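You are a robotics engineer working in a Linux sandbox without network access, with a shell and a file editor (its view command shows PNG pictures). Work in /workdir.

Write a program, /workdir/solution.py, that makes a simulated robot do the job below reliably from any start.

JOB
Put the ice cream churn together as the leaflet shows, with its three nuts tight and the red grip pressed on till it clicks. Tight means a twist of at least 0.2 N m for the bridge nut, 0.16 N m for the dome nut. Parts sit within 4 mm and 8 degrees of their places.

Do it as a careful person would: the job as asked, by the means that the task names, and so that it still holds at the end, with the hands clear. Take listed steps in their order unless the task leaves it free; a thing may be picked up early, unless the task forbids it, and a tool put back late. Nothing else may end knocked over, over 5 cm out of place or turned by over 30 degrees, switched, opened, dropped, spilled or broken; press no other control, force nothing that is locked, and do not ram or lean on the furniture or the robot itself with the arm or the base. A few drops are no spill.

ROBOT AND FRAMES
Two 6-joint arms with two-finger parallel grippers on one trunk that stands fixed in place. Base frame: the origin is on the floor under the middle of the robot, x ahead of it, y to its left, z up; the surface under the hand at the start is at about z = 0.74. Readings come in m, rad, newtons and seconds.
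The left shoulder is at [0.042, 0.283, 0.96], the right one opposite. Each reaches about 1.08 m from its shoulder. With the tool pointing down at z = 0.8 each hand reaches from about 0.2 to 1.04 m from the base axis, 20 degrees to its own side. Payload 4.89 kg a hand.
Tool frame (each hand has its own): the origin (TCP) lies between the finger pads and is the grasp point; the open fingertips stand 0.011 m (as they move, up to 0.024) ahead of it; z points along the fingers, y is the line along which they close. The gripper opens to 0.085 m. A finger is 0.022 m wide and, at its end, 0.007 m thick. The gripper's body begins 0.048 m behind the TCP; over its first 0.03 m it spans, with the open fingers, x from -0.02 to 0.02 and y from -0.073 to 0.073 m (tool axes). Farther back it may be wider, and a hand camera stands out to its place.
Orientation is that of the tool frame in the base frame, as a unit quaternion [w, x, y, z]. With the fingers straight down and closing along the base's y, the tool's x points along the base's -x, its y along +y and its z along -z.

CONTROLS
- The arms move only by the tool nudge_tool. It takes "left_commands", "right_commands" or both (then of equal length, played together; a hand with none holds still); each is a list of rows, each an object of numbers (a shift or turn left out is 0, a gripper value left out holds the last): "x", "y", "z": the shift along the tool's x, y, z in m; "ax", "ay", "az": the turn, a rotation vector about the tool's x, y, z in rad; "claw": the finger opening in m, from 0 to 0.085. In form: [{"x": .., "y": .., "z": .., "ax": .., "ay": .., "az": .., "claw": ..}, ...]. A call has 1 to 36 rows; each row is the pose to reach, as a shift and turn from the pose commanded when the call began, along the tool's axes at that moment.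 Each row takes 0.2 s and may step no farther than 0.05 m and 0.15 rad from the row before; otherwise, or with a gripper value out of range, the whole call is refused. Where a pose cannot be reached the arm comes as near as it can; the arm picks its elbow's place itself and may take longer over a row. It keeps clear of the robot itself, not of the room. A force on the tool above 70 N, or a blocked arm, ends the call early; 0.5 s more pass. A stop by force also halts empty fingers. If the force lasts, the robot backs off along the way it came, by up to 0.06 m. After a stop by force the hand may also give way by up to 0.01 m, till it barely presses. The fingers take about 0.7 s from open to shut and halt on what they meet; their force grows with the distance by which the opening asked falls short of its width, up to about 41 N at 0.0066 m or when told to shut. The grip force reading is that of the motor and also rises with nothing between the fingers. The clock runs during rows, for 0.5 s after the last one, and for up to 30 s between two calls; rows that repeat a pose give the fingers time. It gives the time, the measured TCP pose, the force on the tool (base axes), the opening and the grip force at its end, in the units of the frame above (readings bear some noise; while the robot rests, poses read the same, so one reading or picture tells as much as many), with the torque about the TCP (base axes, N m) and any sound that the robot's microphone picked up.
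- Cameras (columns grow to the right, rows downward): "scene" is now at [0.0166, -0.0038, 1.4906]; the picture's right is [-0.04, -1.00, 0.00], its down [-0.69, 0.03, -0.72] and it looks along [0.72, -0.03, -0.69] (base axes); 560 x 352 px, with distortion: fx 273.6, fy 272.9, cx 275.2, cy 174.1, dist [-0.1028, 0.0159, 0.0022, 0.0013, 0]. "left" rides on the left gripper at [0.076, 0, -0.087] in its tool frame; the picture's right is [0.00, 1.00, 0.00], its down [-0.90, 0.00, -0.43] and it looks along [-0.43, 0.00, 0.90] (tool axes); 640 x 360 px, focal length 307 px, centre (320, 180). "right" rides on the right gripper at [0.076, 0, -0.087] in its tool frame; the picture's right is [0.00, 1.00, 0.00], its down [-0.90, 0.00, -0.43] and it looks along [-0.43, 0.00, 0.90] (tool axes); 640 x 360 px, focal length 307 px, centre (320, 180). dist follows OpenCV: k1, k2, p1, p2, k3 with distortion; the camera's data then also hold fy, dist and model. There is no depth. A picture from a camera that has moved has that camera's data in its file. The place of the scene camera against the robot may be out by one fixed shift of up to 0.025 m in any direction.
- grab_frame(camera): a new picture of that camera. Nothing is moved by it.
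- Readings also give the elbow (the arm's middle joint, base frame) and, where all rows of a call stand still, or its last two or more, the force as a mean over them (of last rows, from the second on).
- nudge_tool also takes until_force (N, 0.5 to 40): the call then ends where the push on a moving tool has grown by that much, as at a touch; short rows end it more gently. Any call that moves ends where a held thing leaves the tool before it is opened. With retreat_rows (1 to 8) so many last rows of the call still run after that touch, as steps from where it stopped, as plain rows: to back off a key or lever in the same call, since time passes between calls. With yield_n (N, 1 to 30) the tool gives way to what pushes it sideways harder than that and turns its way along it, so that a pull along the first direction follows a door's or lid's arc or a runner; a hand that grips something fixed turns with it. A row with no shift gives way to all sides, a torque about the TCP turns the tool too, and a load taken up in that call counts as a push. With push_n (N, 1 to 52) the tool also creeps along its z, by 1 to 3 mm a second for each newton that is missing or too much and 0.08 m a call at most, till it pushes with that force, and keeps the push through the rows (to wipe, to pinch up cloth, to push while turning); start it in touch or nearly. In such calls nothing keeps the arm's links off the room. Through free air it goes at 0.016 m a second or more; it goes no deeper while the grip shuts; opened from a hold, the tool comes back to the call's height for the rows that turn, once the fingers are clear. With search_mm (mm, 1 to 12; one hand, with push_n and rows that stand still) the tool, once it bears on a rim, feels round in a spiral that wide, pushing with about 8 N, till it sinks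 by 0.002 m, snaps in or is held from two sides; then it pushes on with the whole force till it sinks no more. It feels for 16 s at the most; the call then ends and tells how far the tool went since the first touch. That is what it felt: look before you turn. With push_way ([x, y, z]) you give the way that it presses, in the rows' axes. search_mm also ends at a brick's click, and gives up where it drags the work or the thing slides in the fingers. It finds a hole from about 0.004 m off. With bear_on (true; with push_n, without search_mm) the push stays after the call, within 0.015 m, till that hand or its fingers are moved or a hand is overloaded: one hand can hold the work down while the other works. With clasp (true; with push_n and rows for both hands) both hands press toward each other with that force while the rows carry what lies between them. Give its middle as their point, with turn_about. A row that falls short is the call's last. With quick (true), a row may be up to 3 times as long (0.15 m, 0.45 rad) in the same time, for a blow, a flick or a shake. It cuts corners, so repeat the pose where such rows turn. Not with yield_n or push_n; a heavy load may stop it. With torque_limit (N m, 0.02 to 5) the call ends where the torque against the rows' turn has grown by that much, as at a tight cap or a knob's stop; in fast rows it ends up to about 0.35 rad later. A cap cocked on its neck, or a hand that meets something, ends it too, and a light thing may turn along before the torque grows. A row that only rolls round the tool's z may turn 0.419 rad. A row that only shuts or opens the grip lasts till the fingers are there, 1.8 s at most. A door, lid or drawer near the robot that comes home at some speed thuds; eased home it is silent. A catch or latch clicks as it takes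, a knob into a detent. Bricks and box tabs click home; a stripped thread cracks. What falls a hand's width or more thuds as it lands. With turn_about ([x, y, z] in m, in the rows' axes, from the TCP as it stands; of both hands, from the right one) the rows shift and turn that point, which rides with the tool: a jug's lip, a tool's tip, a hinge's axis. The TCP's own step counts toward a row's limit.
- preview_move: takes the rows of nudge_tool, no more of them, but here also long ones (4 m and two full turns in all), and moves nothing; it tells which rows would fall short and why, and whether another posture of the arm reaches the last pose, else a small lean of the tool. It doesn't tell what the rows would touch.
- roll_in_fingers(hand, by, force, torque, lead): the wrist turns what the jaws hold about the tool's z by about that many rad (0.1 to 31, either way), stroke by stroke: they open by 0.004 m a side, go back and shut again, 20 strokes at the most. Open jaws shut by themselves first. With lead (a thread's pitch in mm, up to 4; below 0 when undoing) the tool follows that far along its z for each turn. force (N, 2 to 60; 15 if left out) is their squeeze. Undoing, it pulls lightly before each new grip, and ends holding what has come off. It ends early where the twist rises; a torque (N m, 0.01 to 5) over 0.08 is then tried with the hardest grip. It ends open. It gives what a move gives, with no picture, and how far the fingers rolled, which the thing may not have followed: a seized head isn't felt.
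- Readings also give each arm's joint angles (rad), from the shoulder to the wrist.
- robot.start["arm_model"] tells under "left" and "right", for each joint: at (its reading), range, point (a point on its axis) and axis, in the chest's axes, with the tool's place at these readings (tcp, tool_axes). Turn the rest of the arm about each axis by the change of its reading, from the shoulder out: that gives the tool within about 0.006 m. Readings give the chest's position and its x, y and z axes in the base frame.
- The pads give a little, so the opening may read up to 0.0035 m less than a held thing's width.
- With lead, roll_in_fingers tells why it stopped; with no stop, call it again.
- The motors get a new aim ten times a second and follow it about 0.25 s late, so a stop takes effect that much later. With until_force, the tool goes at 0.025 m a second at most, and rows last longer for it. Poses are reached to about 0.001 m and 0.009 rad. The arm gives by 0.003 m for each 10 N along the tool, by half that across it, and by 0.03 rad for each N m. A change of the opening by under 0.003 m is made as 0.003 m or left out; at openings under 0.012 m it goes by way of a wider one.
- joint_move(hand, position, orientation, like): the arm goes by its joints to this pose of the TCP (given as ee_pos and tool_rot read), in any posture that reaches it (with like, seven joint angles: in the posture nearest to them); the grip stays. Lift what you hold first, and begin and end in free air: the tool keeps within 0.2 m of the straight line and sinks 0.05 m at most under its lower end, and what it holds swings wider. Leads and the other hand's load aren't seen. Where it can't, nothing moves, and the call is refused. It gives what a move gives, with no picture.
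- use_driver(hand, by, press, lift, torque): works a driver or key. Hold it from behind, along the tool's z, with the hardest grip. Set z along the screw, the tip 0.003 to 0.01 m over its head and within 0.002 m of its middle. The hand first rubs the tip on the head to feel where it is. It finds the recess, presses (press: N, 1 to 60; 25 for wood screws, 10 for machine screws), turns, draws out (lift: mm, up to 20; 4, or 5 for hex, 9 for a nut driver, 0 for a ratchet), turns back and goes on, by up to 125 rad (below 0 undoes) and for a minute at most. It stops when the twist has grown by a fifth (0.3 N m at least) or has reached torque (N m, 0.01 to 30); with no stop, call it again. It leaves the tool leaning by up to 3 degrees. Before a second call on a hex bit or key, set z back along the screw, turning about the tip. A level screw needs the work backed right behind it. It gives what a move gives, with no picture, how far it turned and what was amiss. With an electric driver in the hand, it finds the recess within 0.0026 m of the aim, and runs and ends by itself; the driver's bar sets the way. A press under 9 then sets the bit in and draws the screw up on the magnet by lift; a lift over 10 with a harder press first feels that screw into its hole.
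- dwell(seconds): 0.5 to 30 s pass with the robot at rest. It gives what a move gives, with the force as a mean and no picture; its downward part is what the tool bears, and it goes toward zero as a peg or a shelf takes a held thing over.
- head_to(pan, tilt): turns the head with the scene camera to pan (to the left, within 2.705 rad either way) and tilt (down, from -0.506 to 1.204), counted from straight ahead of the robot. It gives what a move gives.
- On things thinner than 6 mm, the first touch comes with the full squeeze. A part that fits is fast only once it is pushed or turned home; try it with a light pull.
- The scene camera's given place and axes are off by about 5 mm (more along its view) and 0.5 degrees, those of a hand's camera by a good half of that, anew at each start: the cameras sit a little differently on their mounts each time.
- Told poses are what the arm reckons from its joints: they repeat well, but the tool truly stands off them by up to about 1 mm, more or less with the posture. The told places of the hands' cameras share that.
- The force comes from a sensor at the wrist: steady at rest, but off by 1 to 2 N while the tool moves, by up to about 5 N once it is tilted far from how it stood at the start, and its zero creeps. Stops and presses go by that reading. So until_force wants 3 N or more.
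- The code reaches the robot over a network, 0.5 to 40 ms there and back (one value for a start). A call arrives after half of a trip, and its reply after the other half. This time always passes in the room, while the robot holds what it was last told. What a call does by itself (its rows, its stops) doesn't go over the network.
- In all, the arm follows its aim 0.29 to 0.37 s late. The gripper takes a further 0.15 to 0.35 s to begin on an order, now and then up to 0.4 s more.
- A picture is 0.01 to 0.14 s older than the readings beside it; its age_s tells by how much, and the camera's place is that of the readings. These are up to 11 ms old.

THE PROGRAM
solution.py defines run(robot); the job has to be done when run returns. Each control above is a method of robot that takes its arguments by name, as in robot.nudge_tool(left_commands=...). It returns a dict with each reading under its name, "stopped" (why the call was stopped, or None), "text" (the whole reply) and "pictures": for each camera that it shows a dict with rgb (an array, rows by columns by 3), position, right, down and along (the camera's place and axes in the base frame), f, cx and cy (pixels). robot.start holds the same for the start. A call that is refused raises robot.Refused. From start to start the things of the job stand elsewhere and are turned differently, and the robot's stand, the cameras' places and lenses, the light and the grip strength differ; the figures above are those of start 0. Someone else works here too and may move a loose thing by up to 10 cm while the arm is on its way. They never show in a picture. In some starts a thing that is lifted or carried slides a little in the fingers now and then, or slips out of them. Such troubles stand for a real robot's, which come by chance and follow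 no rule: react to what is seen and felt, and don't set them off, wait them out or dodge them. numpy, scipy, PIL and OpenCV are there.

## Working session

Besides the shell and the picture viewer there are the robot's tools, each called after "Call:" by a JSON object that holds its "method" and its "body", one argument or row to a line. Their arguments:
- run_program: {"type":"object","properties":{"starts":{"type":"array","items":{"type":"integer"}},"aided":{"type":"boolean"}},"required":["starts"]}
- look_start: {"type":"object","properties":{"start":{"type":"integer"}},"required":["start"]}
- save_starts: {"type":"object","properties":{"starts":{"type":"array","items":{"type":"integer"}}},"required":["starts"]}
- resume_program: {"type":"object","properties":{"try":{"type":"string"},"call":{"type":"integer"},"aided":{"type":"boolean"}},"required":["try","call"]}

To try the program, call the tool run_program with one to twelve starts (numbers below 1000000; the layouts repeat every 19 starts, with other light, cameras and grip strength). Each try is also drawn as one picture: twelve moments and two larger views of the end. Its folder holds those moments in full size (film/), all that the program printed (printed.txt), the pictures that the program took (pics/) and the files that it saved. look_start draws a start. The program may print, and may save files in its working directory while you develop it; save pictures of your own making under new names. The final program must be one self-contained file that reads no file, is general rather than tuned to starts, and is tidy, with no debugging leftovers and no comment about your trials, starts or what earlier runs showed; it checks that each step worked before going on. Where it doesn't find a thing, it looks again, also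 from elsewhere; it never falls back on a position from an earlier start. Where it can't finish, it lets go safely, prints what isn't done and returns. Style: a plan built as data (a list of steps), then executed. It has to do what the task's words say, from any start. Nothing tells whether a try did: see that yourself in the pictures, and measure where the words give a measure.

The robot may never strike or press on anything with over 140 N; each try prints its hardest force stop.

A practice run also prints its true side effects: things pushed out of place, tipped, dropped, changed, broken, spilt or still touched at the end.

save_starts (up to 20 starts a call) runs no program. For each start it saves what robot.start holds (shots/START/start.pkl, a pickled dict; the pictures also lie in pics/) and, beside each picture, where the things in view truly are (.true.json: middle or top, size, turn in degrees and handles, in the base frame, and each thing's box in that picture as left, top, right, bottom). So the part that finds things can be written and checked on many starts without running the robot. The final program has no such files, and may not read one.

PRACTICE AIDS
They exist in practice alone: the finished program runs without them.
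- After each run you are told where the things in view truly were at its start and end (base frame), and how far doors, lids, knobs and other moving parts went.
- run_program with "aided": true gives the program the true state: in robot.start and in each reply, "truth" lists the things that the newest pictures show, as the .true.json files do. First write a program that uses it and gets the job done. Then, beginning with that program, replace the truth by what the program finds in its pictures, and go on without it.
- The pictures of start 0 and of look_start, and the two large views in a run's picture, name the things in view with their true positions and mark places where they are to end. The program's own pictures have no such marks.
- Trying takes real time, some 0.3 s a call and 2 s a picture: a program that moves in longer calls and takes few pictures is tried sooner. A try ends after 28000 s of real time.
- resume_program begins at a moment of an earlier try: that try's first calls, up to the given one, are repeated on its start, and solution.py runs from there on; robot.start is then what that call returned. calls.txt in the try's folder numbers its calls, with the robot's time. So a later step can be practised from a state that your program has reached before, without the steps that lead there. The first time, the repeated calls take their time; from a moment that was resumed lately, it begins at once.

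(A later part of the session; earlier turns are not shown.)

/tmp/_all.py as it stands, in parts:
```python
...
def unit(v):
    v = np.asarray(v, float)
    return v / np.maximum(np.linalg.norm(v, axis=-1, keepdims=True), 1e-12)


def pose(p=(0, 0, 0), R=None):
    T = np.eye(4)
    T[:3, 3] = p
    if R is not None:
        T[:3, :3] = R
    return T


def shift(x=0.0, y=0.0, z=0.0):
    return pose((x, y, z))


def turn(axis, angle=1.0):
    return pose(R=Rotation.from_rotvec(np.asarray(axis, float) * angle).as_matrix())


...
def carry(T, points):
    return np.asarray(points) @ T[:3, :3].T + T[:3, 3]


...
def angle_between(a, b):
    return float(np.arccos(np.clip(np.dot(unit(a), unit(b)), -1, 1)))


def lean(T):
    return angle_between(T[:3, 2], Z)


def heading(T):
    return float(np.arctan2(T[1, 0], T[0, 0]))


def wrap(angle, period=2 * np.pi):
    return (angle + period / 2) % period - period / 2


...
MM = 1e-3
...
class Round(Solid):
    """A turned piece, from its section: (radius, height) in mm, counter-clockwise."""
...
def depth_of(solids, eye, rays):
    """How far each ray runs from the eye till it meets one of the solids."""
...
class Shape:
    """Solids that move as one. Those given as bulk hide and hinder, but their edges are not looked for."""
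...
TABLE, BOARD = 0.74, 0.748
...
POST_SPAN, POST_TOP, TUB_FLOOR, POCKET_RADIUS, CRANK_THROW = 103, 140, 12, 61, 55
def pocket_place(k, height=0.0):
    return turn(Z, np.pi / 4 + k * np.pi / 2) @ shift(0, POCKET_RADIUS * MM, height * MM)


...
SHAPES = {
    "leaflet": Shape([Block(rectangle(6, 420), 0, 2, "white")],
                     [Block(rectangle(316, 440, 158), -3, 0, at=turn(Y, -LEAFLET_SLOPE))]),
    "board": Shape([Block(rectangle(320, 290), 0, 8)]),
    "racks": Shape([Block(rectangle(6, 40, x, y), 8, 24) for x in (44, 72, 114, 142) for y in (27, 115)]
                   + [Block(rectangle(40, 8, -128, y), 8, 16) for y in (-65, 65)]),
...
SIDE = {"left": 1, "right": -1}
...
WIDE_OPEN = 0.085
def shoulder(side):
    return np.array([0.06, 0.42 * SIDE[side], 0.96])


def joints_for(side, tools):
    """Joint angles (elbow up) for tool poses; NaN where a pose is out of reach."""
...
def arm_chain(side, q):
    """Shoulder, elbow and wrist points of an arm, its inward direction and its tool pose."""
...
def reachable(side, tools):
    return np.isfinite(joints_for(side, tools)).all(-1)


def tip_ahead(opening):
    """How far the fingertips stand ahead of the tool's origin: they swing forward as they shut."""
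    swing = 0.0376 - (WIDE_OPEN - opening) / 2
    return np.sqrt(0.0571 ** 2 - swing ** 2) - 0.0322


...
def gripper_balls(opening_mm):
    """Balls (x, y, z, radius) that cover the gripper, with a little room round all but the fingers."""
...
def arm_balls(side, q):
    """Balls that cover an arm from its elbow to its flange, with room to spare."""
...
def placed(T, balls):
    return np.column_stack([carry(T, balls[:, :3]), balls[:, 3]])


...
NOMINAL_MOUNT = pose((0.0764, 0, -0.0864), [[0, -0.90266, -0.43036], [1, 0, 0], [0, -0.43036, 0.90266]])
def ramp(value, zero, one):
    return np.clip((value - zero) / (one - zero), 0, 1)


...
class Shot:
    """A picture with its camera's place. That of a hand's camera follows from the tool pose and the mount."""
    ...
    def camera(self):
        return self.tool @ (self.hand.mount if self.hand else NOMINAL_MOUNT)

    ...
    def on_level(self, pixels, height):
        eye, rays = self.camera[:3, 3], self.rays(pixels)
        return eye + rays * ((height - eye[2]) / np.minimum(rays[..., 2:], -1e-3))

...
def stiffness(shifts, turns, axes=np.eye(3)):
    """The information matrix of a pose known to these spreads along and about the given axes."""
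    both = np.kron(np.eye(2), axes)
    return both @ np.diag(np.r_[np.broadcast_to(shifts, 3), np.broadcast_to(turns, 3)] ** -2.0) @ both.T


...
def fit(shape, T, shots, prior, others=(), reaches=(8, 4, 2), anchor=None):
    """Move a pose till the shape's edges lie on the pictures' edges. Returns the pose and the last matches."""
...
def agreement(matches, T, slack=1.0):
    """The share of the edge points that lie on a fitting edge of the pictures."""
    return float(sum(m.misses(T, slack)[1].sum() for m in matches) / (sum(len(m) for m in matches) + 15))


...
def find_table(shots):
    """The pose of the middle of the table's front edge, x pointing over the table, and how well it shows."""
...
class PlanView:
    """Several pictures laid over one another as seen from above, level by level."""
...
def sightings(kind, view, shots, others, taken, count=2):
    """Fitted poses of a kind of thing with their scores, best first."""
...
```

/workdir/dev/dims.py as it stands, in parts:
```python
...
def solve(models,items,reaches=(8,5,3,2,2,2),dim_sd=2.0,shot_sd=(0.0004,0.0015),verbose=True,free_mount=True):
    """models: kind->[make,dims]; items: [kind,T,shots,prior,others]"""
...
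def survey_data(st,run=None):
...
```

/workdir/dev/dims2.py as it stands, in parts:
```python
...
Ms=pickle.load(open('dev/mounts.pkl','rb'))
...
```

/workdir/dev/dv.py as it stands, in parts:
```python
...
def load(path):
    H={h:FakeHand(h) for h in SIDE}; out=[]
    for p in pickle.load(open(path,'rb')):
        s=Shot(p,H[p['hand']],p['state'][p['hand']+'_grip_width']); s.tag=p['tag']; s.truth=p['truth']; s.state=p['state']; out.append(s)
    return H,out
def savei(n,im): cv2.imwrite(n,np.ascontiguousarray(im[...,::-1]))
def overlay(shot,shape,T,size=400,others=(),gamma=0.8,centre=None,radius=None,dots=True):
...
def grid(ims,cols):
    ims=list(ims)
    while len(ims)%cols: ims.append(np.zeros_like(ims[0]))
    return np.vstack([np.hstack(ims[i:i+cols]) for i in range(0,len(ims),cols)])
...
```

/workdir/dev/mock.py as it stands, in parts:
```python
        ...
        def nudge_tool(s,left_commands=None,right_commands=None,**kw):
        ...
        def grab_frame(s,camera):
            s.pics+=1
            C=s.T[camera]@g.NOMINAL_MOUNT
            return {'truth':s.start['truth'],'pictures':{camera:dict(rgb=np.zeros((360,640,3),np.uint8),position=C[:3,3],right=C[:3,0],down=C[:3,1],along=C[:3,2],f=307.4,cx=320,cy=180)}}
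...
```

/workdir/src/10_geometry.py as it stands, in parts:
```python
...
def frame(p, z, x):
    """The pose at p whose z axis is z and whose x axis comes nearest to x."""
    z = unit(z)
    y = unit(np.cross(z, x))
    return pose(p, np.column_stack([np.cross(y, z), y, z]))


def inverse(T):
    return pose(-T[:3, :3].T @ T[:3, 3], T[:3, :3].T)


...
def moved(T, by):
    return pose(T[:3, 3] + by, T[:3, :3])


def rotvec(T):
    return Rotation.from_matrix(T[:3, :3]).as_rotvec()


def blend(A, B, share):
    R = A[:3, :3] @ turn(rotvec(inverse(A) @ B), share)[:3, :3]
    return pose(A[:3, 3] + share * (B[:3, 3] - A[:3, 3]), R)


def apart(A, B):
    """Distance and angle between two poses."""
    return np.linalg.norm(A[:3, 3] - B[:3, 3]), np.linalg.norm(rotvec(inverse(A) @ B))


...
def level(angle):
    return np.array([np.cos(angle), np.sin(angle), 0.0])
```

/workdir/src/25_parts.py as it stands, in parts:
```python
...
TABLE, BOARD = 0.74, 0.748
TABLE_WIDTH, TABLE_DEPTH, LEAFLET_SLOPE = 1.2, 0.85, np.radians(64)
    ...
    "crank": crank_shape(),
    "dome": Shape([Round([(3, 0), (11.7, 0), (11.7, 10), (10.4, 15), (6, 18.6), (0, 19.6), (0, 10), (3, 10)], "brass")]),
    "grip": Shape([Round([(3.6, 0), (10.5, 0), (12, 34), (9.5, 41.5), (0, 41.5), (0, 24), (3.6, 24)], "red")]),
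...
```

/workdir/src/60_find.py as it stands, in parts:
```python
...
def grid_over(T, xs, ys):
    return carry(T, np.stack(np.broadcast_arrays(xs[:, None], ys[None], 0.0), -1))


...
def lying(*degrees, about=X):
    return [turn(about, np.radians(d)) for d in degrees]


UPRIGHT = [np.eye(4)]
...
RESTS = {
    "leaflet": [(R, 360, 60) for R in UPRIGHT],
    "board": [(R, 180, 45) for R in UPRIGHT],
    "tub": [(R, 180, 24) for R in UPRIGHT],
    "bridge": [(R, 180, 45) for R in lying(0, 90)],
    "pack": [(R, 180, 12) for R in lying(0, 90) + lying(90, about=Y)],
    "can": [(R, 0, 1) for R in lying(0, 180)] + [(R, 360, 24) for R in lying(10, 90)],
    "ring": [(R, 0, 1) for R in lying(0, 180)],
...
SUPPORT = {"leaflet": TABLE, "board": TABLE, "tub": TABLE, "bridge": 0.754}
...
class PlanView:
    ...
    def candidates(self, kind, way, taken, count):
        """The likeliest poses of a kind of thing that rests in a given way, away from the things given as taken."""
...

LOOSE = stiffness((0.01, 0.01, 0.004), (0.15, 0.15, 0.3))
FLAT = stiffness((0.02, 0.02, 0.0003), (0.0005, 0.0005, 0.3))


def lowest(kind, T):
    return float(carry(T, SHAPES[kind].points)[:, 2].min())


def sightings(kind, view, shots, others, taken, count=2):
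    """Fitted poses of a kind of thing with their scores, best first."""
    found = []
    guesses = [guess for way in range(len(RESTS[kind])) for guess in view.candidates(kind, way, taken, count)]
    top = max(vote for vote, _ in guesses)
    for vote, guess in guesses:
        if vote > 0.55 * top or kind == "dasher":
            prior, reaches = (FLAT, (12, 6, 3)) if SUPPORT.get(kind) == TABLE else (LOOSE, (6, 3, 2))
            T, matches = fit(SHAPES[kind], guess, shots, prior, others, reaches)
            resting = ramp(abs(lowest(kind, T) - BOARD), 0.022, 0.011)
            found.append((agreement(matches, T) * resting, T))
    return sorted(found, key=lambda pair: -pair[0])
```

View /workdir/v/a.png

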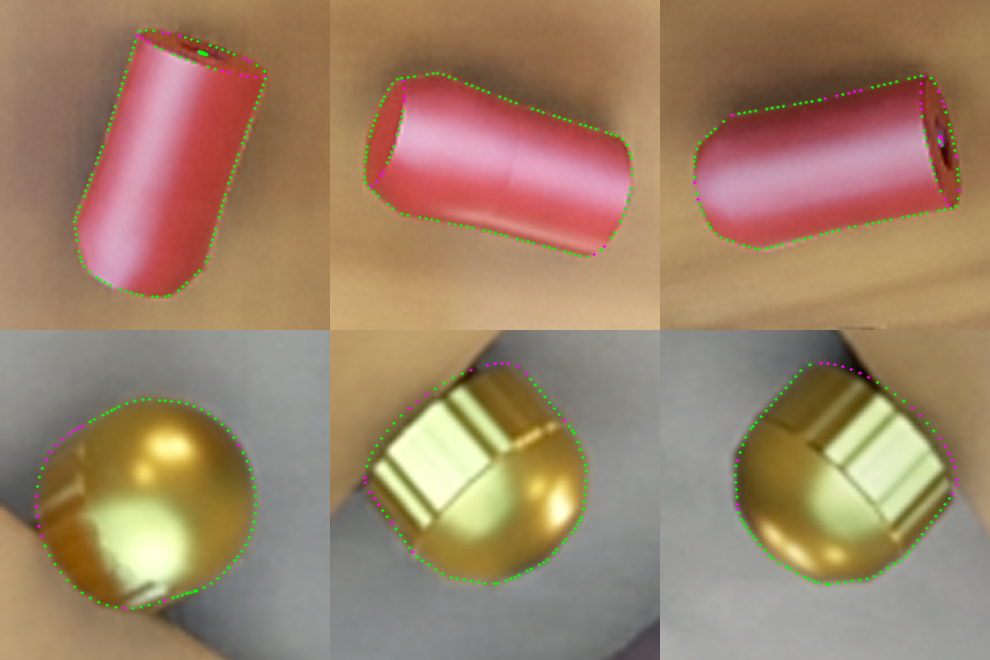

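```bash
cd /workdir && cat > /tmp/a.py <<'E'
exec(open('/workdir/dev/dims2.py').read())
def dome(r0,h0,r1,r2,h2,r3,h3,h4): return Shape([Round([(3,0),(r0,0),(r0,h0),(r1,h0),(r2,h2),(r3,h3),(0,h4),(0,10),(3,10)],'brass')])
MM_={'dome':[dome,dict(r0=11.5,h0=11,r1=11,r2=9.6,h2=15.5,r3=5.7,h3=18.7,h4=20)]}
items=[]
for r,kind in (('006_start15','dome'),):
    H,S=load(f'/workdir/runs/{r}/shots.pkl')
    for k,h in H.items(): h.mount=Ms[r][k]
    SHAPES[kind]=MM_[kind][0](**MM_[kind][1])
    ss=[s for s in S if s.tag==kind]
    c=np.mean([s.on_level(s.middle,0.755) for s in ss],0)
    V=PlanView(ss,shift(c[0]-.1,c[1]-.1,TABLE),.2,.2)
    R=sightings(kind,V,ss,[],[]); print([(round(a,2),round(np.degrees(lean(T)))) for a,T in R]); T=R[0][1]
    ax=unit(np.cross(Z,T[:3,2])); c=carry(T,SHAPES[kind].centre); T=pose(c)@turn(ax,np.radians(24)-lean(T))@pose(-c)@T
    items.append([kind,T,ss,stiffness(.003,(.01,.01,.01))])
solve(MM_,items,reaches=(4,3,2,2,2),free_mount=False,shot_sd=(.0001,.0005),dim_sd=1.0)
ims=[]
for k,T,ss,_ in items:
    print(np.degrees(lean(T)),T[2,3],carry(T,(0,0,.01)))
    for s in ss[:3]: ims+=[overlay(s,MM_[k][0](**MM_[k][1]),T,330)]
savei('v/a.png',grid(ims,3))
E
python3 /tmp/a.py
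```

```text
[(np.float64(0.43), 17), (np.float64(0.31), 28), (np.float64(0.28), 107), (np.float64(0.26), 176), (np.float64(0.23), 93), (np.float64(0.13), 134), (np.float64(0.08), 8)]
dome r0=11.77(0.05) h0=9.30(0.11) r1=11.74(0.09) r2=10.40(0.21) h2=13.74(0.33) r3=6.41(0.30) h3=17.89(0.22) h4=19.62(0.19)
right [-1.051  0.026 -4.824  3.901  3.993  5.242] [0.001 0.001 0.001 0.001 0.001 0.001]
shot rms [0.02  0.027 0.041 0.06  0.024 0.016] agree 0.49745696971686865
23.54233377420806 0.7455302532048895 [ 0.789 -0.185  0.755]
```

View /workdir/v/a.png

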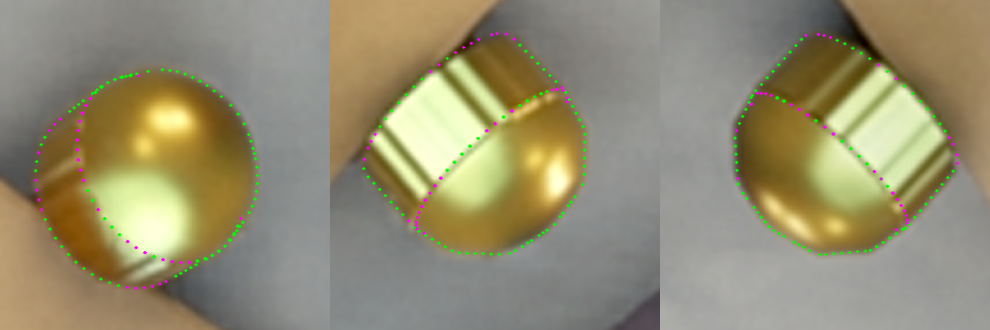

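```bash
cd /workdir && python3 - <<'E'
p='src/25_parts.py'; s=open(p).read()
a=s.index('    "dome": Shape'); b=s.index('}\n',a)
s=s[:a]+'''    "dome": Shape([Round([(3, 0), (11.7, 0), (11.7, 9.5), (11.4, 9.5), (10.2, 14), (6.3, 18), (0, 19.8), (0, 10), (3, 10)],
                         "brass")]),
    "grip": Shape([Round([(3.8, 0), (10.9, 0), (10.9, 18), (11.8, 33.7), (9, 39.6), (0, 39.6), (0, 24), (3.8, 24)], "red")]),
'''+s[b:]
open(p,'w').write(s)

p='src/60_find.py'; s=open(p).read()
s=s.replace('''"can": [(R, 0, 1) for R in lying(0, 180)] +''','''"can": [(R, 0, 1) for R in UPRIGHT] +''')
s=s[:s.index('LOOSE = stiffness')]+'''LOOSE = stiffness((0.01, 0.01, 0.004), (0.15, 0.15, 0.3))
FLAT = stiffness((0.02, 0.02, 0.0003), (0.0005, 0.0005, 0.3))


def lowest(kind, T):
    return float(carry(T, SHAPES[kind].points)[:, 2].min())


def about(point, R):
    return pose(point) @ R @ pose(-np.asarray(point))


def sighting(kind, view, others, taken):
    """The pose at which a kind of thing best fits the view's pictures, and how well it does."""
    shape, always_flat = SHAPES[kind], SUPPORT.get(kind) == TABLE

    def tried(guess):
        T, matches = fit(shape, guess, view.shots, FLAT if always_flat else LOOSE, others, (12, 6, 3) if always_flat else (6, 3, 2))
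        resting = ramp(abs(lowest(kind, T) - BOARD), 0.022, 0.011)
        return agreement(matches, T) * resting * (0.85 if lean(T) > 2 else 1), T

    guesses = [guess for way in range(len(RESTS[kind])) for guess in view.candidates(kind, way, taken, 2)]
    least = 0.0 if kind == "dasher" else 0.55 * max(vote for vote, _ in guesses)
    score, T = max((tried(guess) for vote, guess in guesses if vote >= least), key=first, default=(0.0, None))
    if T is not None and lean(T) > 0.3:
        score, T = max((score, T), tried(about(carry(T, shape.centre), turn(Z, np.pi)) @ T), key=first)
    return score, T


'''
open(p,'w').write(s)
p='src/10_geometry.py'; s=open(p).read()
s=s.rstrip()+'''


def first(pair):
    return pair[0]


'''
open(p,'w').write(s)
E
cat > dev/head.py <<'E'
import copy
import functools
from dataclasses import dataclass

import cv2
import numpy as np
from scipy.spatial import cKDTree
from scipy.spatial.transform import Rotation

E
cat > src/50_world.py <<'E'
# ----------------------------------------------------------------------------- what stands where


class Trouble(Exception):
    """Something did not work out; the step may be tried again."""


class Thing:
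    """Something on the table, with the room to keep round it. A held thing rides with its hand."""

    def __init__(self, kind, T, margin=3 * MM, shape=None):
        self.kind, self.T, self.margin = kind, T, margin
        self.shape = shape or SHAPES[kind]
        self.fitted = False

    @property
    def centre(self):
        return carry(self.T, self.shape.centre)

    @property
    def skin(self):
        return carry(self.T, self.shape.skin)


class World:
    def __init__(self):
        self.things = []
        self.table = np.eye(4)

    def all(self, *kinds):
        return [thing for thing in self.things if thing.kind in kinds]

    def solids(self, skip=()):
        return [(t.shape, t.T) for t in self.things if t not in skip]

    def room(self, balls, skip=(), within=0.03):
        """The least room that each set of balls (..., n, 4) has from the table, what borders it, and the things."""
        flat = balls.reshape(-1, 4)
        points, radii = flat[:, :3], flat[:, 3]
        ahead, left, up = carry(inverse(self.table), points).T
        walls = [up, TABLE_DEPTH - ahead, TABLE_WIDTH / 2 + 0.01 + left, np.maximum(TABLE_WIDTH / 2 + 0.1 - left, up - 0.25)]
        room = np.minimum(np.min(walls, 0) - radii, within)
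        for thing in self.things:
            if thing not in skip:
                near = np.flatnonzero(((points - thing.centre) ** 2).sum(1) < (thing.shape.radius + radii + within) ** 2)
                if len(near):
                    gaps = thing.shape.distance(carry(inverse(thing.T), points[near]), within + radii[near].max())
                    room[near] = np.minimum(room[near], gaps - radii[near] - thing.margin)
        return room.reshape(balls.shape[:-1]).min(-1)

    def free_spots(self, thing, lane=()):
        """Flat places where a thing may be set down, clear of all else and of a lane; the handiest first."""
        spots = grid_over(self.table, np.arange(0.07, 0.4, 0.02), np.arange(-0.42, 0.5, 0.02)).reshape(-1, 3)
        size = thing.shape.radius + 6 * MM
        usable = carry(inverse(self.table), spots)[:, 0] > size + 0.03
        for board in self.all("board"):
            inside = (board.shape.points.max(0) - np.abs(carry(inverse(board.T), spots)))[:, :2].min(1)
            spots[inside > 0, 2] = BOARD
            usable &= np.abs(inside) > size
        clutter = np.vstack([t.skin for t in self.things if t is not thing and t.kind != "board"] + list(lane))
        gaps = cKDTree(clutter[:, :2]).query(spots[:, :2])[0] - size
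        stretch = np.min([np.linalg.norm((spots - shoulder(side))[:, :2], axis=1) for side in SIDE], 0)
        cost = 0.4 * np.maximum(stretch, 0.6) + 0.08 * np.linalg.norm(spots - thing.centre, axis=1) - np.minimum(gaps, 0.09)
        chosen = []
        for i in np.argsort(cost):
            if usable[i] and gaps[i] > 0.025 and all(np.linalg.norm(spots[i] - spot) > 0.07 for spot in chosen):
                chosen.append(spots[i])
        return chosen[:6]


# ----------------------------------------------------------------------------- moving a hand

ROW_SHIFT, ROW_TURN, CALL_ROWS = 0.045, 0.135, 36
TRAVEL_ROOM, ARM_GAP = 0.018, 0.015


def straight(A, B, step=ROW_SHIFT, spin=ROW_TURN):
    distance, angle = apart(A, B)
    count = max(1, int(np.ceil(max(distance / step, angle / spin))))
    return [blend(A, B, (i + 1) / count) for i in range(count)]


def with_halves(poses):
    return np.array([T for A, B in zip(poses, poses[1:]) for T in (blend(A, B, 0.5), B)])


@functools.cache
def facings(slope):
    """Camera orientations that look down at the given slope, from all sides and at all rolls."""
    angles = np.arange(12) * np.pi / 6
    return np.array([frame(0, -np.cos(slope) * level(bearing) - np.sin(slope) * Z, level(bearing + np.pi / 2)) @ turn(Z, roll)
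                     for bearing in angles + slope for roll in angles])


def read_pose(reply, side):
    w, x, y, z = reply[side + "_tool_rot"]
    return pose(reply[side + "_ee_pos"], Rotation.from_quat([x, y, z, w]).as_matrix())


class Hand:
    """One arm: where it is told to be (aim), where it is (tool), and what it holds (load, at `hold` in tool axes)."""

    def __init__(self, robot, side, world):
        self.robot, self.side, self.world = robot, side, world
        self.reply = robot.start
        self.mount = NOMINAL_MOUNT
        self.other = None
        self.load, self.hold = None, None
        self.aim = self.tool
        self.home = frame((0.43, 0.3 * SIDE[side], 1.15), -Z, -X)
        self.random = np.random.default_rng(0)

    @property
    def tool(self):
        return read_pose(self.reply, self.side)

    @property
    def opening(self):
        return float(np.clip(self.reply[self.side + "_grip_width"], 0, WIDE_OPEN))

    @property
    def force(self):
        return np.array(self.reply[self.side + "_force"])

    @property
    def joints(self):
        return np.delete(self.reply[self.side + "_joint angles"], 2)

    def take_reply(self, reply, aim=None):
        self.reply = reply
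        self.aim = self.tool if aim is None else aim
        if self.load:
            self.load.T = self.tool @ self.hold

    def play(self, poses, claw=None, **options):
        """Send the tool through the poses. Returns why it stopped early, or None."""
        poses = list(poses)
        while poses:
            steps = [inverse(self.aim) @ T for T in poses[:CALL_ROWS]]
            count = next((i for i, D in enumerate(steps) if i and np.linalg.norm(rotvec(D)) > 2.8), len(steps))
            rows = [dict(zip(("x", "y", "z", "ax", "ay", "az"), np.r_[D[:3, 3], rotvec(D)].tolist())) for D in steps[:count]]
            if claw is not None:
                rows = [dict(row, claw=float(np.clip(claw, 0, WIDE_OPEN))) for row in rows]
            reply = self.robot.nudge_tool(**{self.side + "_commands": rows}, **options)
            free = not reply["stopped"] and "push_n" not in options
            on_track = free and apart(read_pose(reply, self.side), poses[count - 1])[0] < 0.015
            self.take_reply(reply, poses[count - 1] if on_track else None)
            if reply["stopped"]:
                return reply["stopped"]
            poses = poses[count:]
        return None

    def line(self, T, step=ROW_SHIFT, claw=None, **options):
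        return self.play(straight(self.aim, T, step) + [T], claw, **options)

    def set_fingers(self, opening):
        return self.play([self.aim] * 2, claw=opening)

    def snap(self):
        return Shot(self.robot.grab_frame(camera=self.side)["pictures"][self.side], self, self.opening)

    def balls(self, tool, q, opening=None):
        gripper = gripper_balls(round((self.opening if opening is None else opening) / MM))
        return np.vstack([placed(tool, gripper), arm_balls(self.side, q)])

    def rooms(self, tools, opening=None, skip=(), loaded=True):
        """The room that arm, gripper and load have along a run of tool poses; below zero if the arm can't follow it."""
        tools = np.reshape(tools, (-1, 4, 4))
        joints = joints_for(self.side, tools)
        if not np.isfinite(joints).all() or np.abs(np.diff(joints, axis=0)).max(initial=0) > 0.8:
            return np.full(len(tools), -1.0)
        balls = np.array([self.balls(T, q, opening) for T, q in zip(tools, joints)])
        if self.load and loaded:
            skin = np.column_stack([carry(self.hold, self.load.shape.skin), np.full(len(self.load.shape.skin), MM)])
            balls = np.concatenate([balls, [placed(T, skin) for T in tools]], 1)
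        return self.world.room(balls, (*skip, self.load))

    def room(self, tools, opening=None, skip=(), loaded=True):
        return float(self.rooms(tools, opening, skip, loaded).min())

    def gap_to_other(self, tools):
        theirs = self.other.balls(self.other.tool, self.other.joints)
        theirs = theirs[theirs[:, 3] > 5 * MM]
        mine = np.vstack([self.balls(T, joints_for(self.side, T)) for T in tools])
        mine = mine[mine[:, 3] > 5 * MM]
        return (np.linalg.norm(mine[:, None, :3] - theirs[:, :3], axis=-1) - mine[:, 3:] - theirs[:, 3]).min()

    def leg(self, A, B, by_joints, step):
        """Poses from A to B; the wrist turns as its joints allow."""
        qa, qb = joints_for(self.side, [A, B])
        if not np.isfinite(qa).all():
            qa = self.joints
        count = 1
        while True:
            shares = (np.arange(count) + 1) / count
            poses = [arm_chain(self.side, qa + s * (qb - qa))[2] for s in shares]
            if not by_joints:
                poses = [pose(A[:3, 3] + s * (B[:3, 3] - A[:3, 3]), T[:3, :3]) for s, T in zip(shares, poses)]
            worst = max(max(d / step, a / ROW_TURN) for d, a in map(apart, [A] + poses, poses))
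            if worst <= 1:
                return poses
            count = max(count + 1, int(count * worst))

    def raised(self, T, height):
        """A pose over T, drawn toward the shoulder as far as needed to be within reach."""
        inward = unit((shoulder(self.side) - T[:3, 3]) * (1, 1, 0))
        for pull in np.arange(0, 0.3, 0.02):
            via = moved(T, max(0.0, height - T[2, 3]) * Z + pull * inward)
            if reachable(self.side, via):
                return via
        return T

    def detours(self, goal):
        yield []
        for height in (0.9, 0.97, 1.04, 1.12, 1.2):
            up, over = self.raised(self.aim, height), self.raised(goal, height)
            yield from ([up], [over], [up, over])
        for _ in range(80):
            vias = [moved(T, self.random.normal((0, 0, 0.1), (0.07, 0.07, 0.06))) for T in (self.aim, goal)]
            if reachable(self.side, vias).all():
                yield vias

    def route(self, goal, opening=None, step=ROW_SHIFT):
        """A way to the goal that has ample room, but for its ends where these are cramped."""
        ends = [(T[:3, 3], self.room(T, opening) - MM) for T in (self.aim, goal)]
        known = {}

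        def is_clear(tools):
            wanted = [max(room, -0.02) + 0.25 * np.linalg.norm(tools[:, :3, 3] - end, axis=1) for end, room in ends]
            return (self.rooms(tools, opening) > np.minimum(np.min(wanted, 0), TRAVEL_ROOM)).all()

        def clear_leg(A, B):
            key = A.tobytes() + B.tobytes()
            if key not in known:
                legs = (self.leg(A, B, by_joints, step) for by_joints in (False, True))
                known[key] = next((leg for leg in legs if is_clear(with_halves([A] + leg))), None)
            return known[key]

        for vias in self.detours(goal):
            stops = [self.aim, *vias, goal]
            if all(clear_leg(A, B) for A, B in zip(stops, stops[1:])):
                legs = [clear_leg(A, B) for A, B in zip(stops, stops[1:])]
                return [T for leg in legs for T in leg + leg[-1:]]
        raise Trouble(f"the {self.side} hand finds no free way")

    def travel(self, goal, claw=None):
        """Go to a pose by a free way, with the other arm out of it."""
        if not reachable(self.side, goal):
            raise Trouble(f"the {self.side} hand can't reach there")
        opening = self.opening if claw is None else max(claw, self.opening)
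        poses = self.route(goal, opening, 0.03 if self.load else ROW_SHIFT)
        if self.gap_to_other(poses[::-3]) < 4 * ARM_GAP:
            self.other.park()
        self.go(poses, claw)

    def go(self, poses, claw=None):
        stopped = self.play(poses, claw)
        if stopped:
            raise Trouble(f"the {self.side} hand was stopped on its way: {stopped}")
        if apart(self.tool, poses[-1])[0] > 0.01:
            raise Trouble(f"the {self.side} hand fell short of its goal")

    def park(self):
        if apart(self.tool, self.home)[0] > 0.02:
            self.go(self.route(self.home))

    def viewpoints(self, target, distance, slopes):
        """Reachable tool poses from which the camera faces the target, with their lines of sight."""
        cameras = np.concatenate([facings(slope) for slope in slopes])
        sights = -cameras[:, :3, 2]
        cameras[:, :3, 3] = target + distance * sights
        tools = cameras @ inverse(self.mount)
        good = reachable(self.side, tools)
        return tools[good], sights[good]

    def effort(self, tools):
        """How much joint travel, and how much reaching across the body, the poses take."""
        q = joints_for(self.side, tools)
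        return np.abs(q - self.joints) @ (1.0, 1.0, 0.5, 0.4, 0.4, 0.25) + 25 * np.maximum(0, q[..., 0] - 0.6)

    def view(self, target, distance, seen=(), slopes=(0.7, 0.9, 1.1, 1.3), skip=(), spread=0.8):
        """Take a picture of a place from a direction unlike those it was seen from."""
        for extra in (0.0, 0.04, 0.09, 0.16, 0.25):
            tools, sights = self.viewpoints(target, distance + extra, slopes)
            if not len(tools):
                continue
            cost = self.effort(tools) + 2 * np.abs(np.arcsin(sights[:, 2]) - 1.0)
            for shot in seen:
                cost += 12 * np.maximum(0, spread - np.arccos(np.clip(sights @ unit(shot.camera[:3, 3] - target), -1, 1)))
            for shape, T in self.world.solids(skip):
                cost += 6 * (depth_of(shape.solids, carry(inverse(T), target), sights @ T[:3, :3]) < distance)
            for i in np.argsort(cost)[:60]:
                if cost[i] < cost.min() + 2 + 20 * extra and self.room(tools[i], WIDE_OPEN) > 0.022:
                    self.travel(tools[i], WIDE_OPEN)
                    return self.snap()
        raise Trouble(f"the {self.side} hand finds no place to look from")


E
cat > src/80_grasp.py <<'E'
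# ----------------------------------------------------------------------------- choosing a grasp

DOWN = frame(0, -Z, -X)
APPROACH, LIFT, FINGER_ROOM = 0.045, 0.03, 1.2 * MM


@dataclass(frozen=True)
class Grasp:
    at: np.ndarray
    width: float
    cost: float


def pinches(point, width, depths, most_lean, spin=0.0, cost=0.0):
    """Grasps that shut on a point of a part (mm), leaning about the line of closing, the tips past it by a depth."""
    found = []
    for slant in np.radians(np.arange(-most_lean, most_lean + 1, 15)):
        for roll in (0, np.pi):
            for rank, depth in enumerate(depths):
                at = pose(np.multiply(point, MM)) @ turn(Z, spin) @ turn(Y, slant) @ DOWN @ turn(Z, roll)
                found.append(Grasp(at @ shift(z=depth * MM - tip_ahead(width * MM)), width * MM, cost + 0.7 * rank))
    return found


GRASPS = {
    "can": pinches((0, 40.2, 92), 3.4, (12, 7), 60),
    "pack": pinches((0, 0, 84), 44, (9, 4, 0), 90, np.pi / 2) + pinches((0, 0, 82), 17.6, (10, 4), 90, cost=1.0),
    "dasher": pinches((0, 0, 146), 10, (14, 9), 90) + pinches((0, 0, 125), 10, (12,), 90, cost=1.5),
    "ring": pinches((0, 41.6, 10.5), 10.4, (8, 5, 3, 1), 45),
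    "lid": pinches((0, 0, 18), 27.6, (6, 4, 1), 45),
    "bridge": pinches((0, 0, 5), 33.7, (8, 5, 3), 45),
    "nut": pinches((0, 0, 12.4), 27.2, (7, 4.5, 2), 90),
    "bush": pinches((0, 0, 14), 25.4, (4.5, 2, 0), 90),
    "spacer": pinches((0, 0, 6), 21, (4, 1.5, -1), 90),
    "crank": pinches((-2, 0, 6), 25, (4, 1.5, -1), 45),
    "dome": pinches((0, 0, 6), 23, (4, 1.5, -1), 90),
    "grip": pinches((0, 0, 27), 23.4, (10, 5, 2), 90),
}
# How many turns about its axis leave a part as it was, and the parts that are also the same upside down.
TURNS = {"pack": 2, "bridge": 2, "dasher": 4, "crank": 1}
ROUND_TURNS, REVERSIBLE = 24, ("pack", "bridge", "spacer")


def likenesses(kind):
    """The moves, in a part's own axes, after which it is as it was."""
    count = TURNS.get(kind, ROUND_TURNS)
    turns = [turn(Z, 2 * np.pi * k / count) for k in range(count)]
    flip = about(SHAPES[kind].centre, turn(X, np.pi))
    return np.array(turns + [flip @ T for T in turns if kind in REVERSIBLE])


def squared_up(kind, T):
    """The same pose of a part, right way up if it is reversible, and with its y axis level if it is round."""
    if kind in REVERSIBLE and lean(T) > np.pi / 2:
        T = T @ likenesses(kind)[-1]
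    if kind not in TURNS and 0.1 < lean(T) < 3:
        T = frame(T[:3, 3], T[:3, 2], Z)
    return T


def strain(side, tools):
    """How awkward tool poses are for an arm: stretched, across the body, wrist bent far or tool far from upright."""
    q = joints_for(side, tools)
    cost = (2.5 * ramp(q[..., 2], 1.0, 0.3) + 25 * np.maximum(0, q[..., 0] - 0.6) + 0.2 * np.abs(q[..., 5])
            + 2 * ramp(np.abs(q[..., 4] - np.pi / 2), 0.8, 1.3) + 1.2 * np.arccos(np.clip(-tools[..., 2, 2], -1, 1)) ** 2)
    usable = (q[..., 2] > 0.4) & (np.abs(q[..., 5]) < 2.85) & (q[..., 0] < 0.85) & (np.abs(tools[..., 2, 1]) < 0.45)
    return np.where(usable, cost, np.inf)


def lifted(tools, height):
    tools = np.array(tools)
    tools[..., 2, 3] += height
    return tools


@dataclass(frozen=True)
class Move:
    """A way to carry a part: the hand, the grasp and its spare width, and the part's poses at both ends."""
    hand: Hand
    grasp: Grasp
    spare: float
    start: np.ndarray
    goal: np.ndarray


def room_to_grip(hand, tool, width, spare, rise, skip):
    """Whether open fingers can go in or out along the tool, and shut fingers up or down."""
    along = [tool @ shift(z=-back) for back in (0, 0.008, 0.02, APPROACH)]
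    upward = [lifted(tool, height) for height in np.linspace(0, rise, 2 + int(rise / 0.02))]
    return (hand.room(along, width + spare, loaded=False) > FINGER_ROOM
            and hand.room(upward, width, skip, loaded=False) > FINGER_ROOM)


def first_free(hand, thing, poses, costs, grasp, rise, spares):
    """The cheapest of a part's poses at which a grasp has room, and the spare width to open by; else None."""
    rows = np.argsort(costs)[:np.isfinite(costs).sum()]
    balls = gripper_balls(round(grasp.width / MM))
    rooms = hand.world.room(np.array([placed(poses[i] @ grasp.at, balls) for i in rows]), [thing], 0.005)
    now = thing.T
    try:
        for spare in spares:
            for i in rows[rooms > FINGER_ROOM][:6]:
                thing.T = poses[i]
                if room_to_grip(hand, poses[i] @ grasp.at, grasp.width, spare, rise, [thing]):
                    return poses[i], spare
    finally:
        thing.T = now
    return None


def plan_move(hands, thing, goals, rise, grasps):
    """The handiest way to take a part from where it lies to one of the goals, coming down from `rise` over it."""
    starts = thing.T @ likenesses(thing.kind)
    options = []
    for hand in hands:
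        for grasp in grasps:
            taking, putting = starts @ grasp.at, goals @ grasp.at
            pick = strain(hand.side, taking) + 0.5 * strain(hand.side, lifted(taking, LIFT))
            put = strain(hand.side, putting) + 0.5 * strain(hand.side, lifted(putting, rise))
            options.append((grasp.cost + pick.min() + put.min(), hand, grasp, pick, put))
    for cost, hand, grasp, pick, put in sorted(options, key=first):
        if np.isinf(cost):
            break
        start = first_free(hand, thing, starts, pick, grasp, LIFT, (0.016, 0.008))
        goal = start and first_free(hand, thing, goals, put, grasp, rise, (0.007,))
        if goal:
            return Move(hand, grasp, start[1], start[0], goal[0])
    return None


E
```

```text
(no output)
```

```bash
cd /workdir && cat > src/90_plan.py <<'E'
# ----------------------------------------------------------------------------- the plan


@dataclass(frozen=True)
class Fitting:
    """A part to be put at one of its places on a seat. It meets what it goes over or into at `entry` above that."""
    name: str
    kind: str
    seat: str
    places: tuple
    entry: float
    over_shaft: bool = False
    twist: float = 0.0
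    press: float = 0.0


def up(height, x=0.0):
    return shift(x * MM, 0, height * MM)


POCKETS = tuple(pocket_place(k, TUB_FLOOR - 0.7) for k in range(4))
STUDS = (up(149.8, POST_SPAN), up(149.8, -POST_SPAN))
ACROSS = (up(157) @ turn(Z, np.pi / 2), up(157) @ turn(Z, -np.pi / 2))
PLAN = [
    Fitting("can into the tub", "can", "tub", (up(TUB_FLOOR),), 0.073),
    *[Fitting(f"freezer pack {k + 1} into its pocket", "pack", "tub", POCKETS, 0.09) for k in range(4)],
    Fitting("dasher into the can", "dasher", "can", (up(4),), 0.096),
    Fitting("rim ring on the can", "ring", "can", (up(91.2),), 0.09),
    Fitting("lid on the ring", "lid", "ring", (up(7.2),), 0.083, over_shaft=True),
    Fitting("bridge on the studs", "bridge", "tub", (up(POST_TOP),), 0.053),
    *[Fitting(f"bridge nut {k + 1} on and tight", "nut", "tub", STUDS, 0.011, twist=0.3) for k in range(2)],
    Fitting("bush into the bridge", "bush", "bridge", (up(1.8),), 0.051, over_shaft=True),
    Fitting("spacer on the shaft", "spacer", "dasher", (up(145.8),), 0.031),
    Fitting("crank on the shaft's square", "crank", "dasher", ACROSS, 0.02),
    Fitting("dome nut on and tight", "dome", "dasher", (up(168.6),), 0.0085, twist=0.24),
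    Fitting("red grip pressed on the crank's pin", "grip", "crank", (up(11.6, -CRANK_THROW),), 0.0215, press=50),
]
E
cat > src/82_tub.py <<'E'
# ----------------------------------------------------------------------------- where the tub should stand

TUB_RADIUS = 0.092


def work_strain(T):
    """How awkward the work on a tub is for the two arms."""
    points = carry(T, [(0, 0, 0.25), (POST_SPAN * MM, 0, 0.22), (-POST_SPAN * MM, 0, 0.22)])
    tools = np.array([moved(DOWN, point) for point in points])
    costs = sorted(min(strain(side, tools).max(), 4.0) for side in SIDE)
    return costs[0] + 0.5 * costs[1]


def tub_place(world, tub):
    """The place within handy reach to which the tub can be slid without meeting a board or the table's edge."""
    spots = grid_over(world.table, np.arange(0.12, 0.4, 0.01), np.arange(-0.15, 0.151, 0.01)).reshape(-1, 3)
    ways = np.linspace(tub.T[:3, 3], spots, 12)
    for board in world.all("board"):
        gaps = board.shape.distance(carry(inverse(board.T), ways.reshape(-1, 3)), 0.2).reshape(len(ways), -1)
        ways = ways[:, gaps.min(0) >= np.minimum(gaps[0], TUB_RADIUS + 0.008)]
    places = [pose(spot, tub.T[:3, :3]) for spot in ways[-1]]
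    return min([tub.T] + places, key=lambda T: work_strain(T) + (0 if T is tub.T else 0.25 + 1.5 * apart(T, tub.T)[0]))


def towing_grasps(tub, way):
    """Grasps on the tub's wall or posts at the side that leads as it slides the given way."""
    lead = np.arctan2(*(way @ tub.T[:3, :3])[1::-1])
    grasps = []
    for off in np.radians((0, 10, -10, 20, -20)):
        grasps += pinches(level(lead + off) * 86 + 72 * Z, 11, (12,), 30, lead + off - np.pi / 2, 4 * abs(off))
    for post in (0, np.pi):
        off = abs(wrap(lead - post))
        if off < 0.7:
            for spin in (0, np.pi / 2):
                grasps += pinches(level(post) * POST_SPAN + 128 * Z, 23.2, (12,), 30, spin, 4 * off)
    return grasps


E
cat > dev/offline.py <<'E'
exec(open('/workdir/dev/dims.py').read())
def world_of(st):
    H,S,poses,P=survey_data(st); f=f'/tmp/w{st}.pkl'
    if not os.path.exists(f):
        sc=Shot(P['pictures']['scene']); T0,_=find_table(S+[sc]); V=PlanView(S,T0@shift(-.03,-.63),.72,1.26); found=[]
        for kind in ['tub','board','board','leaflet','bridge','lid','ring','pack','pack','pack','pack','can','dasher','crank','grip','bush','dome','spacer','nut','nut']:
            o=[(SHAPES[k],T) for k,T in found]
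            a,T=sighting(kind,V,o,[(SHAPES[k],T) for k,T in found if k!='board' or kind=='board'])
            tt=[Tt for k,Tt,_ in poses if k==kind and np.linalg.norm(carry(Tt,SHAPES[k].centre)-carry(T,SHAPES[k].centre))<.015]
            if lean(T)<.06: T=pose(T[:3,3])@turn(Z,heading(T))
            found.append((kind,T))
        pickle.dump((T0,found),open(f,'wb'))
    W=World(); W.table,found=pickle.load(open(f,'rb'))
    for k,T in found:
        if k not in('board','tub','leaflet'):
            lo=lowest(k,T); T=moved(T,Z*(min((TABLE,BOARD,.756),key=lambda z:abs(z-lo))-lo))
        W.things.append(Thing(k,squared_up(k,T),0 if k=='board' else .003))
        if k=='board':
            B=T@turn(Z,np.pi*(abs(heading(inverse(W.table)@T))>1.57)); W.things.append(Thing('racks' if (inverse(W.table)@T)[1,3]>0 else 'holders',B,.001))
    class R: start=P
    hands=[Hand(R,h,W) for h in SIDE]
    return W,hands
E
cat > /tmp/a.py <<'E'
exec(open('/workdir/dev/offline.py').read())
for st in map(int,sys.argv[1:]):
    W,hands=world_of(st); tub=W.all('tub')[0]; tub.margin=0; t0=time.time()
    T=tub_place(W,tub); line='%d table %s tub %s->%s yaw %.0f strain %.1f; '%(st,W.table[:2,3],tub.T[:2,3],T[:2,3],np.degrees(heading(T)),work_strain(T))
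    lane=np.linspace(tub.T[:3,3],T[:3,3],10)
    line+='blk %s\n   '%[t.kind for t in W.things if t.kind in GRASPS and cKDTree(lane[:,:2]).query(t.skin[:,:2])[0].min()<.11]
    tub.T=T
    for step in PLAN:
        th=[t for t in W.all(step.kind) if not t.fitted][0]; seat=W.all(step.seat)[0]; th.margin=0
        places=[seat.T@p for p in step.places if not any(t.fitted and apart(t.T,seat.T@p)[0]<.01 for t in W.all(step.kind))]
        goals=np.concatenate([p@likenesses(step.kind) for p in places])
        G=[g for g in GRASPS[step.kind] if not step.twist or g.at[2,2]<-.999]
        t1=time.time(); m=plan_move(hands,th,goals,step.entry+.012,G)
        ln=lambda T:round(np.degrees(angle_between(T[:3,2],-Z)))
        line+='%s:%s%s '%(step.kind,'%s%d/%d'%(m.hand.side[0],ln(m.start@m.grasp.at),ln(m.goal@m.grasp.at))+('c%.1f'%m.grasp.cost if m.grasp.cost else '') if m else 'NONE%s L%.0f'%(th.centre,np.degrees(lean(th.T))),' (%.0fs)'%(time.time()-t1) if time.time()-t1>2 else '')
        th.T=min(places,key=lambda p:apart(p,m.goal)[0]) if m else places[0]; th.fitted=True
    print(line,'t%.0f'%(time.time()-t0),flush=True)
E
python3 /tmp/a.py 19 20 21 22 23 > /tmp/o1 2>&1 & python3 /tmp/a.py 24 25 26 27 28 > /tmp/o2 2>&1; wait; cat /tmp/o1 /tmp/o2
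```

```text
19 table [0.575 0.015] tub [0.895 0.034]->[0.695 0.065] yaw 167 strain 1.9; blk []
   can:l0/0 pack:l15/15 pack:l15/15 pack:l15/15 pack:l35/60c1.4 dasher:r15/15 ring:l30/30c0.7 lid:l0/0 bridge:l0/0 nut:r4/0 nut:r4/0 bush:r19/0 spacer:r30/30c1.4 crank:NONE[ 0.855 -0.425  0.764] L0 dome:r5/0 grip:r45/45c0.7  t4
20 table [0.575 0.015] tub [ 0.759 -0.005]->[ 0.695 -0.025] yaw 170 strain 1.9; blk []
   can:l15/15 pack:NONE[0.825 0.473 0.787] L0 pack:l30/30 pack:l42/45c1.4 pack:NONE[0.894 0.468 0.787] L0 dasher:r15/15 ring:l30/30c1.4 lid:l15/15 bridge:l0/0 nut:NONE[ 0.726 -0.441  0.75 ] L8 nut:r16/0 bush:r4/0 spacer:r0/0 crank:NONE[ 0.871 -0.432  0.76 ] L9 dome:r5/0 grip:NONE[ 0.631 -0.433  0.76 ] L87  t4
21 table [ 0.453 -0.361] tub [ 0.603 -0.529]->[ 0.603 -0.529] yaw 48 strain 2.1; blk []
   can:r6/0 pack:r15/15 pack:r15/15 pack:NONE[ 0.901 -0.177  0.795] L0 pack:r18/15 dasher:r0/0 ring:r30/30c0.7 lid:r0/0 bridge:r0/0 nut:r0/0 nut:r0/0 bush:r0/0 spacer:r3/0 crank:r0/0 dome:r4/0 grip:r2/90  t3
22 table [0.575 0.015] tub [ 0.876 -0.004]->[ 0.695 -0.025] yaw 168 strain 1.9; blk []
   can:NONE[0.862 0.235 0.798] L0 pack:NONE[0.77  0.476 0.795] L0 pack:NONE[1.003 0.387 0.75 ] L89 pack:NONE[0.707 0.332 0.795] L0 pack:NONE[0.952 0.533 0.762] L90 dasher:NONE[ 0.793 -0.417  0.837] L0 ring:NONE[0.75  0.232 0.754] L0 (4s) lid:NONE[0.745 0.4   0.76 ] L0 (2s) bridge:NONE[0.645 0.352 0.755] L5 nut:NONE[ 0.806 -0.239  0.757] L0 nut:NONE[0.954 0.522 0.753] L62 bush:NONE[ 0.812 -0.29   0.759] L4 (3s) spacer:NONE[ 0.918 -0.284  0.753] L0 crank:NONE[ 0.692 -0.406  0.764] L0 dome:NONE[ 0.637 -0.347  0.761] L17 grip:NONE[ 0.914 -0.443  0.76 ] L89  t19
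23 table [0.575 0.015] tub [0.864 0.007]->[ 0.695 -0.035] yaw 96 strain 1.0; blk []
   can:l15/15 pack:l15/15 pack:l30/60c1.4 pack:l32/60c1.4 pack:l15/15 dasher:NONE[ 1.06  -0.42   0.767] L90 ring:l30/30c0.7 lid:l0/0 bridge:l0/0 nut:r4/0 nut:NONE[ 0.741 -0.187  0.757] L0 bush:r0/0 spacer:r0/0 crank:r0/0 dome:r26/0 grip:r39/45c0.7  t3
24 table [ 0.575 -0.035] tub [ 0.794 -0.074]->[ 0.695 -0.035] yaw 177 strain 1.9; blk []
   can:l15/15 pack:l15/15 pack:l15/15 pack:l15/15 pack:NONE[0.8  0.42 0.75] L90 dasher:r15/15 ring:r30/30c0.7 lid:l0/0 bridge:l0/0 nut:r4/0 nut:NONE[ 0.926 -0.384  0.758] L6 bush:r0/0 spacer:r4/0 crank:NONE[ 0.841 -0.48   0.751] L93 dome:NONE[ 0.924 -0.473  0.759] L5 grip:r41/45c0.7  t3
25 table [0.575 0.015] tub [0.852 0.006]->[ 0.695 -0.025] yaw 171 strain 1.9; blk []
   can:l15/15 pack:l15/15 pack:NONE[0.803 0.52  0.752] L89 pack:l47/45c1.4 pack:l30/60c1.4 dasher:r0/0 ring:l30/30c0.7 lid:l0/0 bridge:l0/0 nut:r0/0 nut:r0/0 bush:r18/15c0.7 spacer:r15/15c0.7 crank:r8/15 dome:NONE[ 0.912 -0.405  0.759] L4 grip:r43/45c0.7  t3
26 table [0.575 0.015] tub [ 0.886 -0.003]->[ 0.695 -0.055] yaw 7 strain 1.9; blk []
   can:l15/15 pack:l15/15 pack:l15/15 pack:l15/15 pack:NONE[0.971 0.485 0.75 ] L89 dasher:r30/30 ring:l30/30c0.7 lid:l0/0 bridge:l0/0 nut:NONE[ 0.71  -0.431  0.757] L0 nut:r0/0 bush:r5/0 spacer:r0/0 crank:NONE[ 0.937 -0.44   0.764] L0 dome:r0/0 grip:r42/45c0.7  t3
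27 table [0.575 0.015] tub [0.83  0.018]->[ 0.695 -0.035] yaw 95 strain 1.0; blk []
   can:l20/30 pack:NONE[1.002 0.342 0.75 ] L89 pack:l30/30 pack:l15/15 pack:l45/45 dasher:r15/15 ring:l30/30c0.7 lid:l0/0 bridge:l0/0 nut:r10/0 nut:r0/0 bush:r6/0 spacer:r5/0 crank:r0/0 dome:NONE[ 0.838 -0.411  0.761] L15 grip:r26/60c0.7  t3
28 table [0.575 0.015] tub [ 0.925 -0.008]->[0.695 0.025] yaw 8 strain 1.9; blk ['ring']
   can:NONE[0.743 0.33  0.798] L0 (2s) pack:NONE[0.998 0.246 0.75 ] L90 pack:l60/60 pack:NONE[0.935 0.309 0.795] L0 pack:NONE[0.891 0.56  0.751] L90 dasher:NONE[ 0.881 -0.191  0.837] L0 ring:NONE[0.762 0.164 0.752] L7 (4s) lid:NONE[0.74  0.454 0.76 ] L0 bridge:NONE[0.653 0.32  0.762] L3 nut:NONE[ 0.801 -0.19   0.757] L4 nut:NONE[ 0.629 -0.438  0.751] L27 bush:NONE[ 0.746 -0.408  0.759] L10 (2s) spacer:NONE[ 1.163 -0.026  0.76 ] L58 crank:NONE[ 0.895 -0.361  0.764] L0 dome:NONE[ 0.714 -0.319  0.759] L5 grip:NONE[ 0.859 -0.277  0.76 ] L90  t17
```

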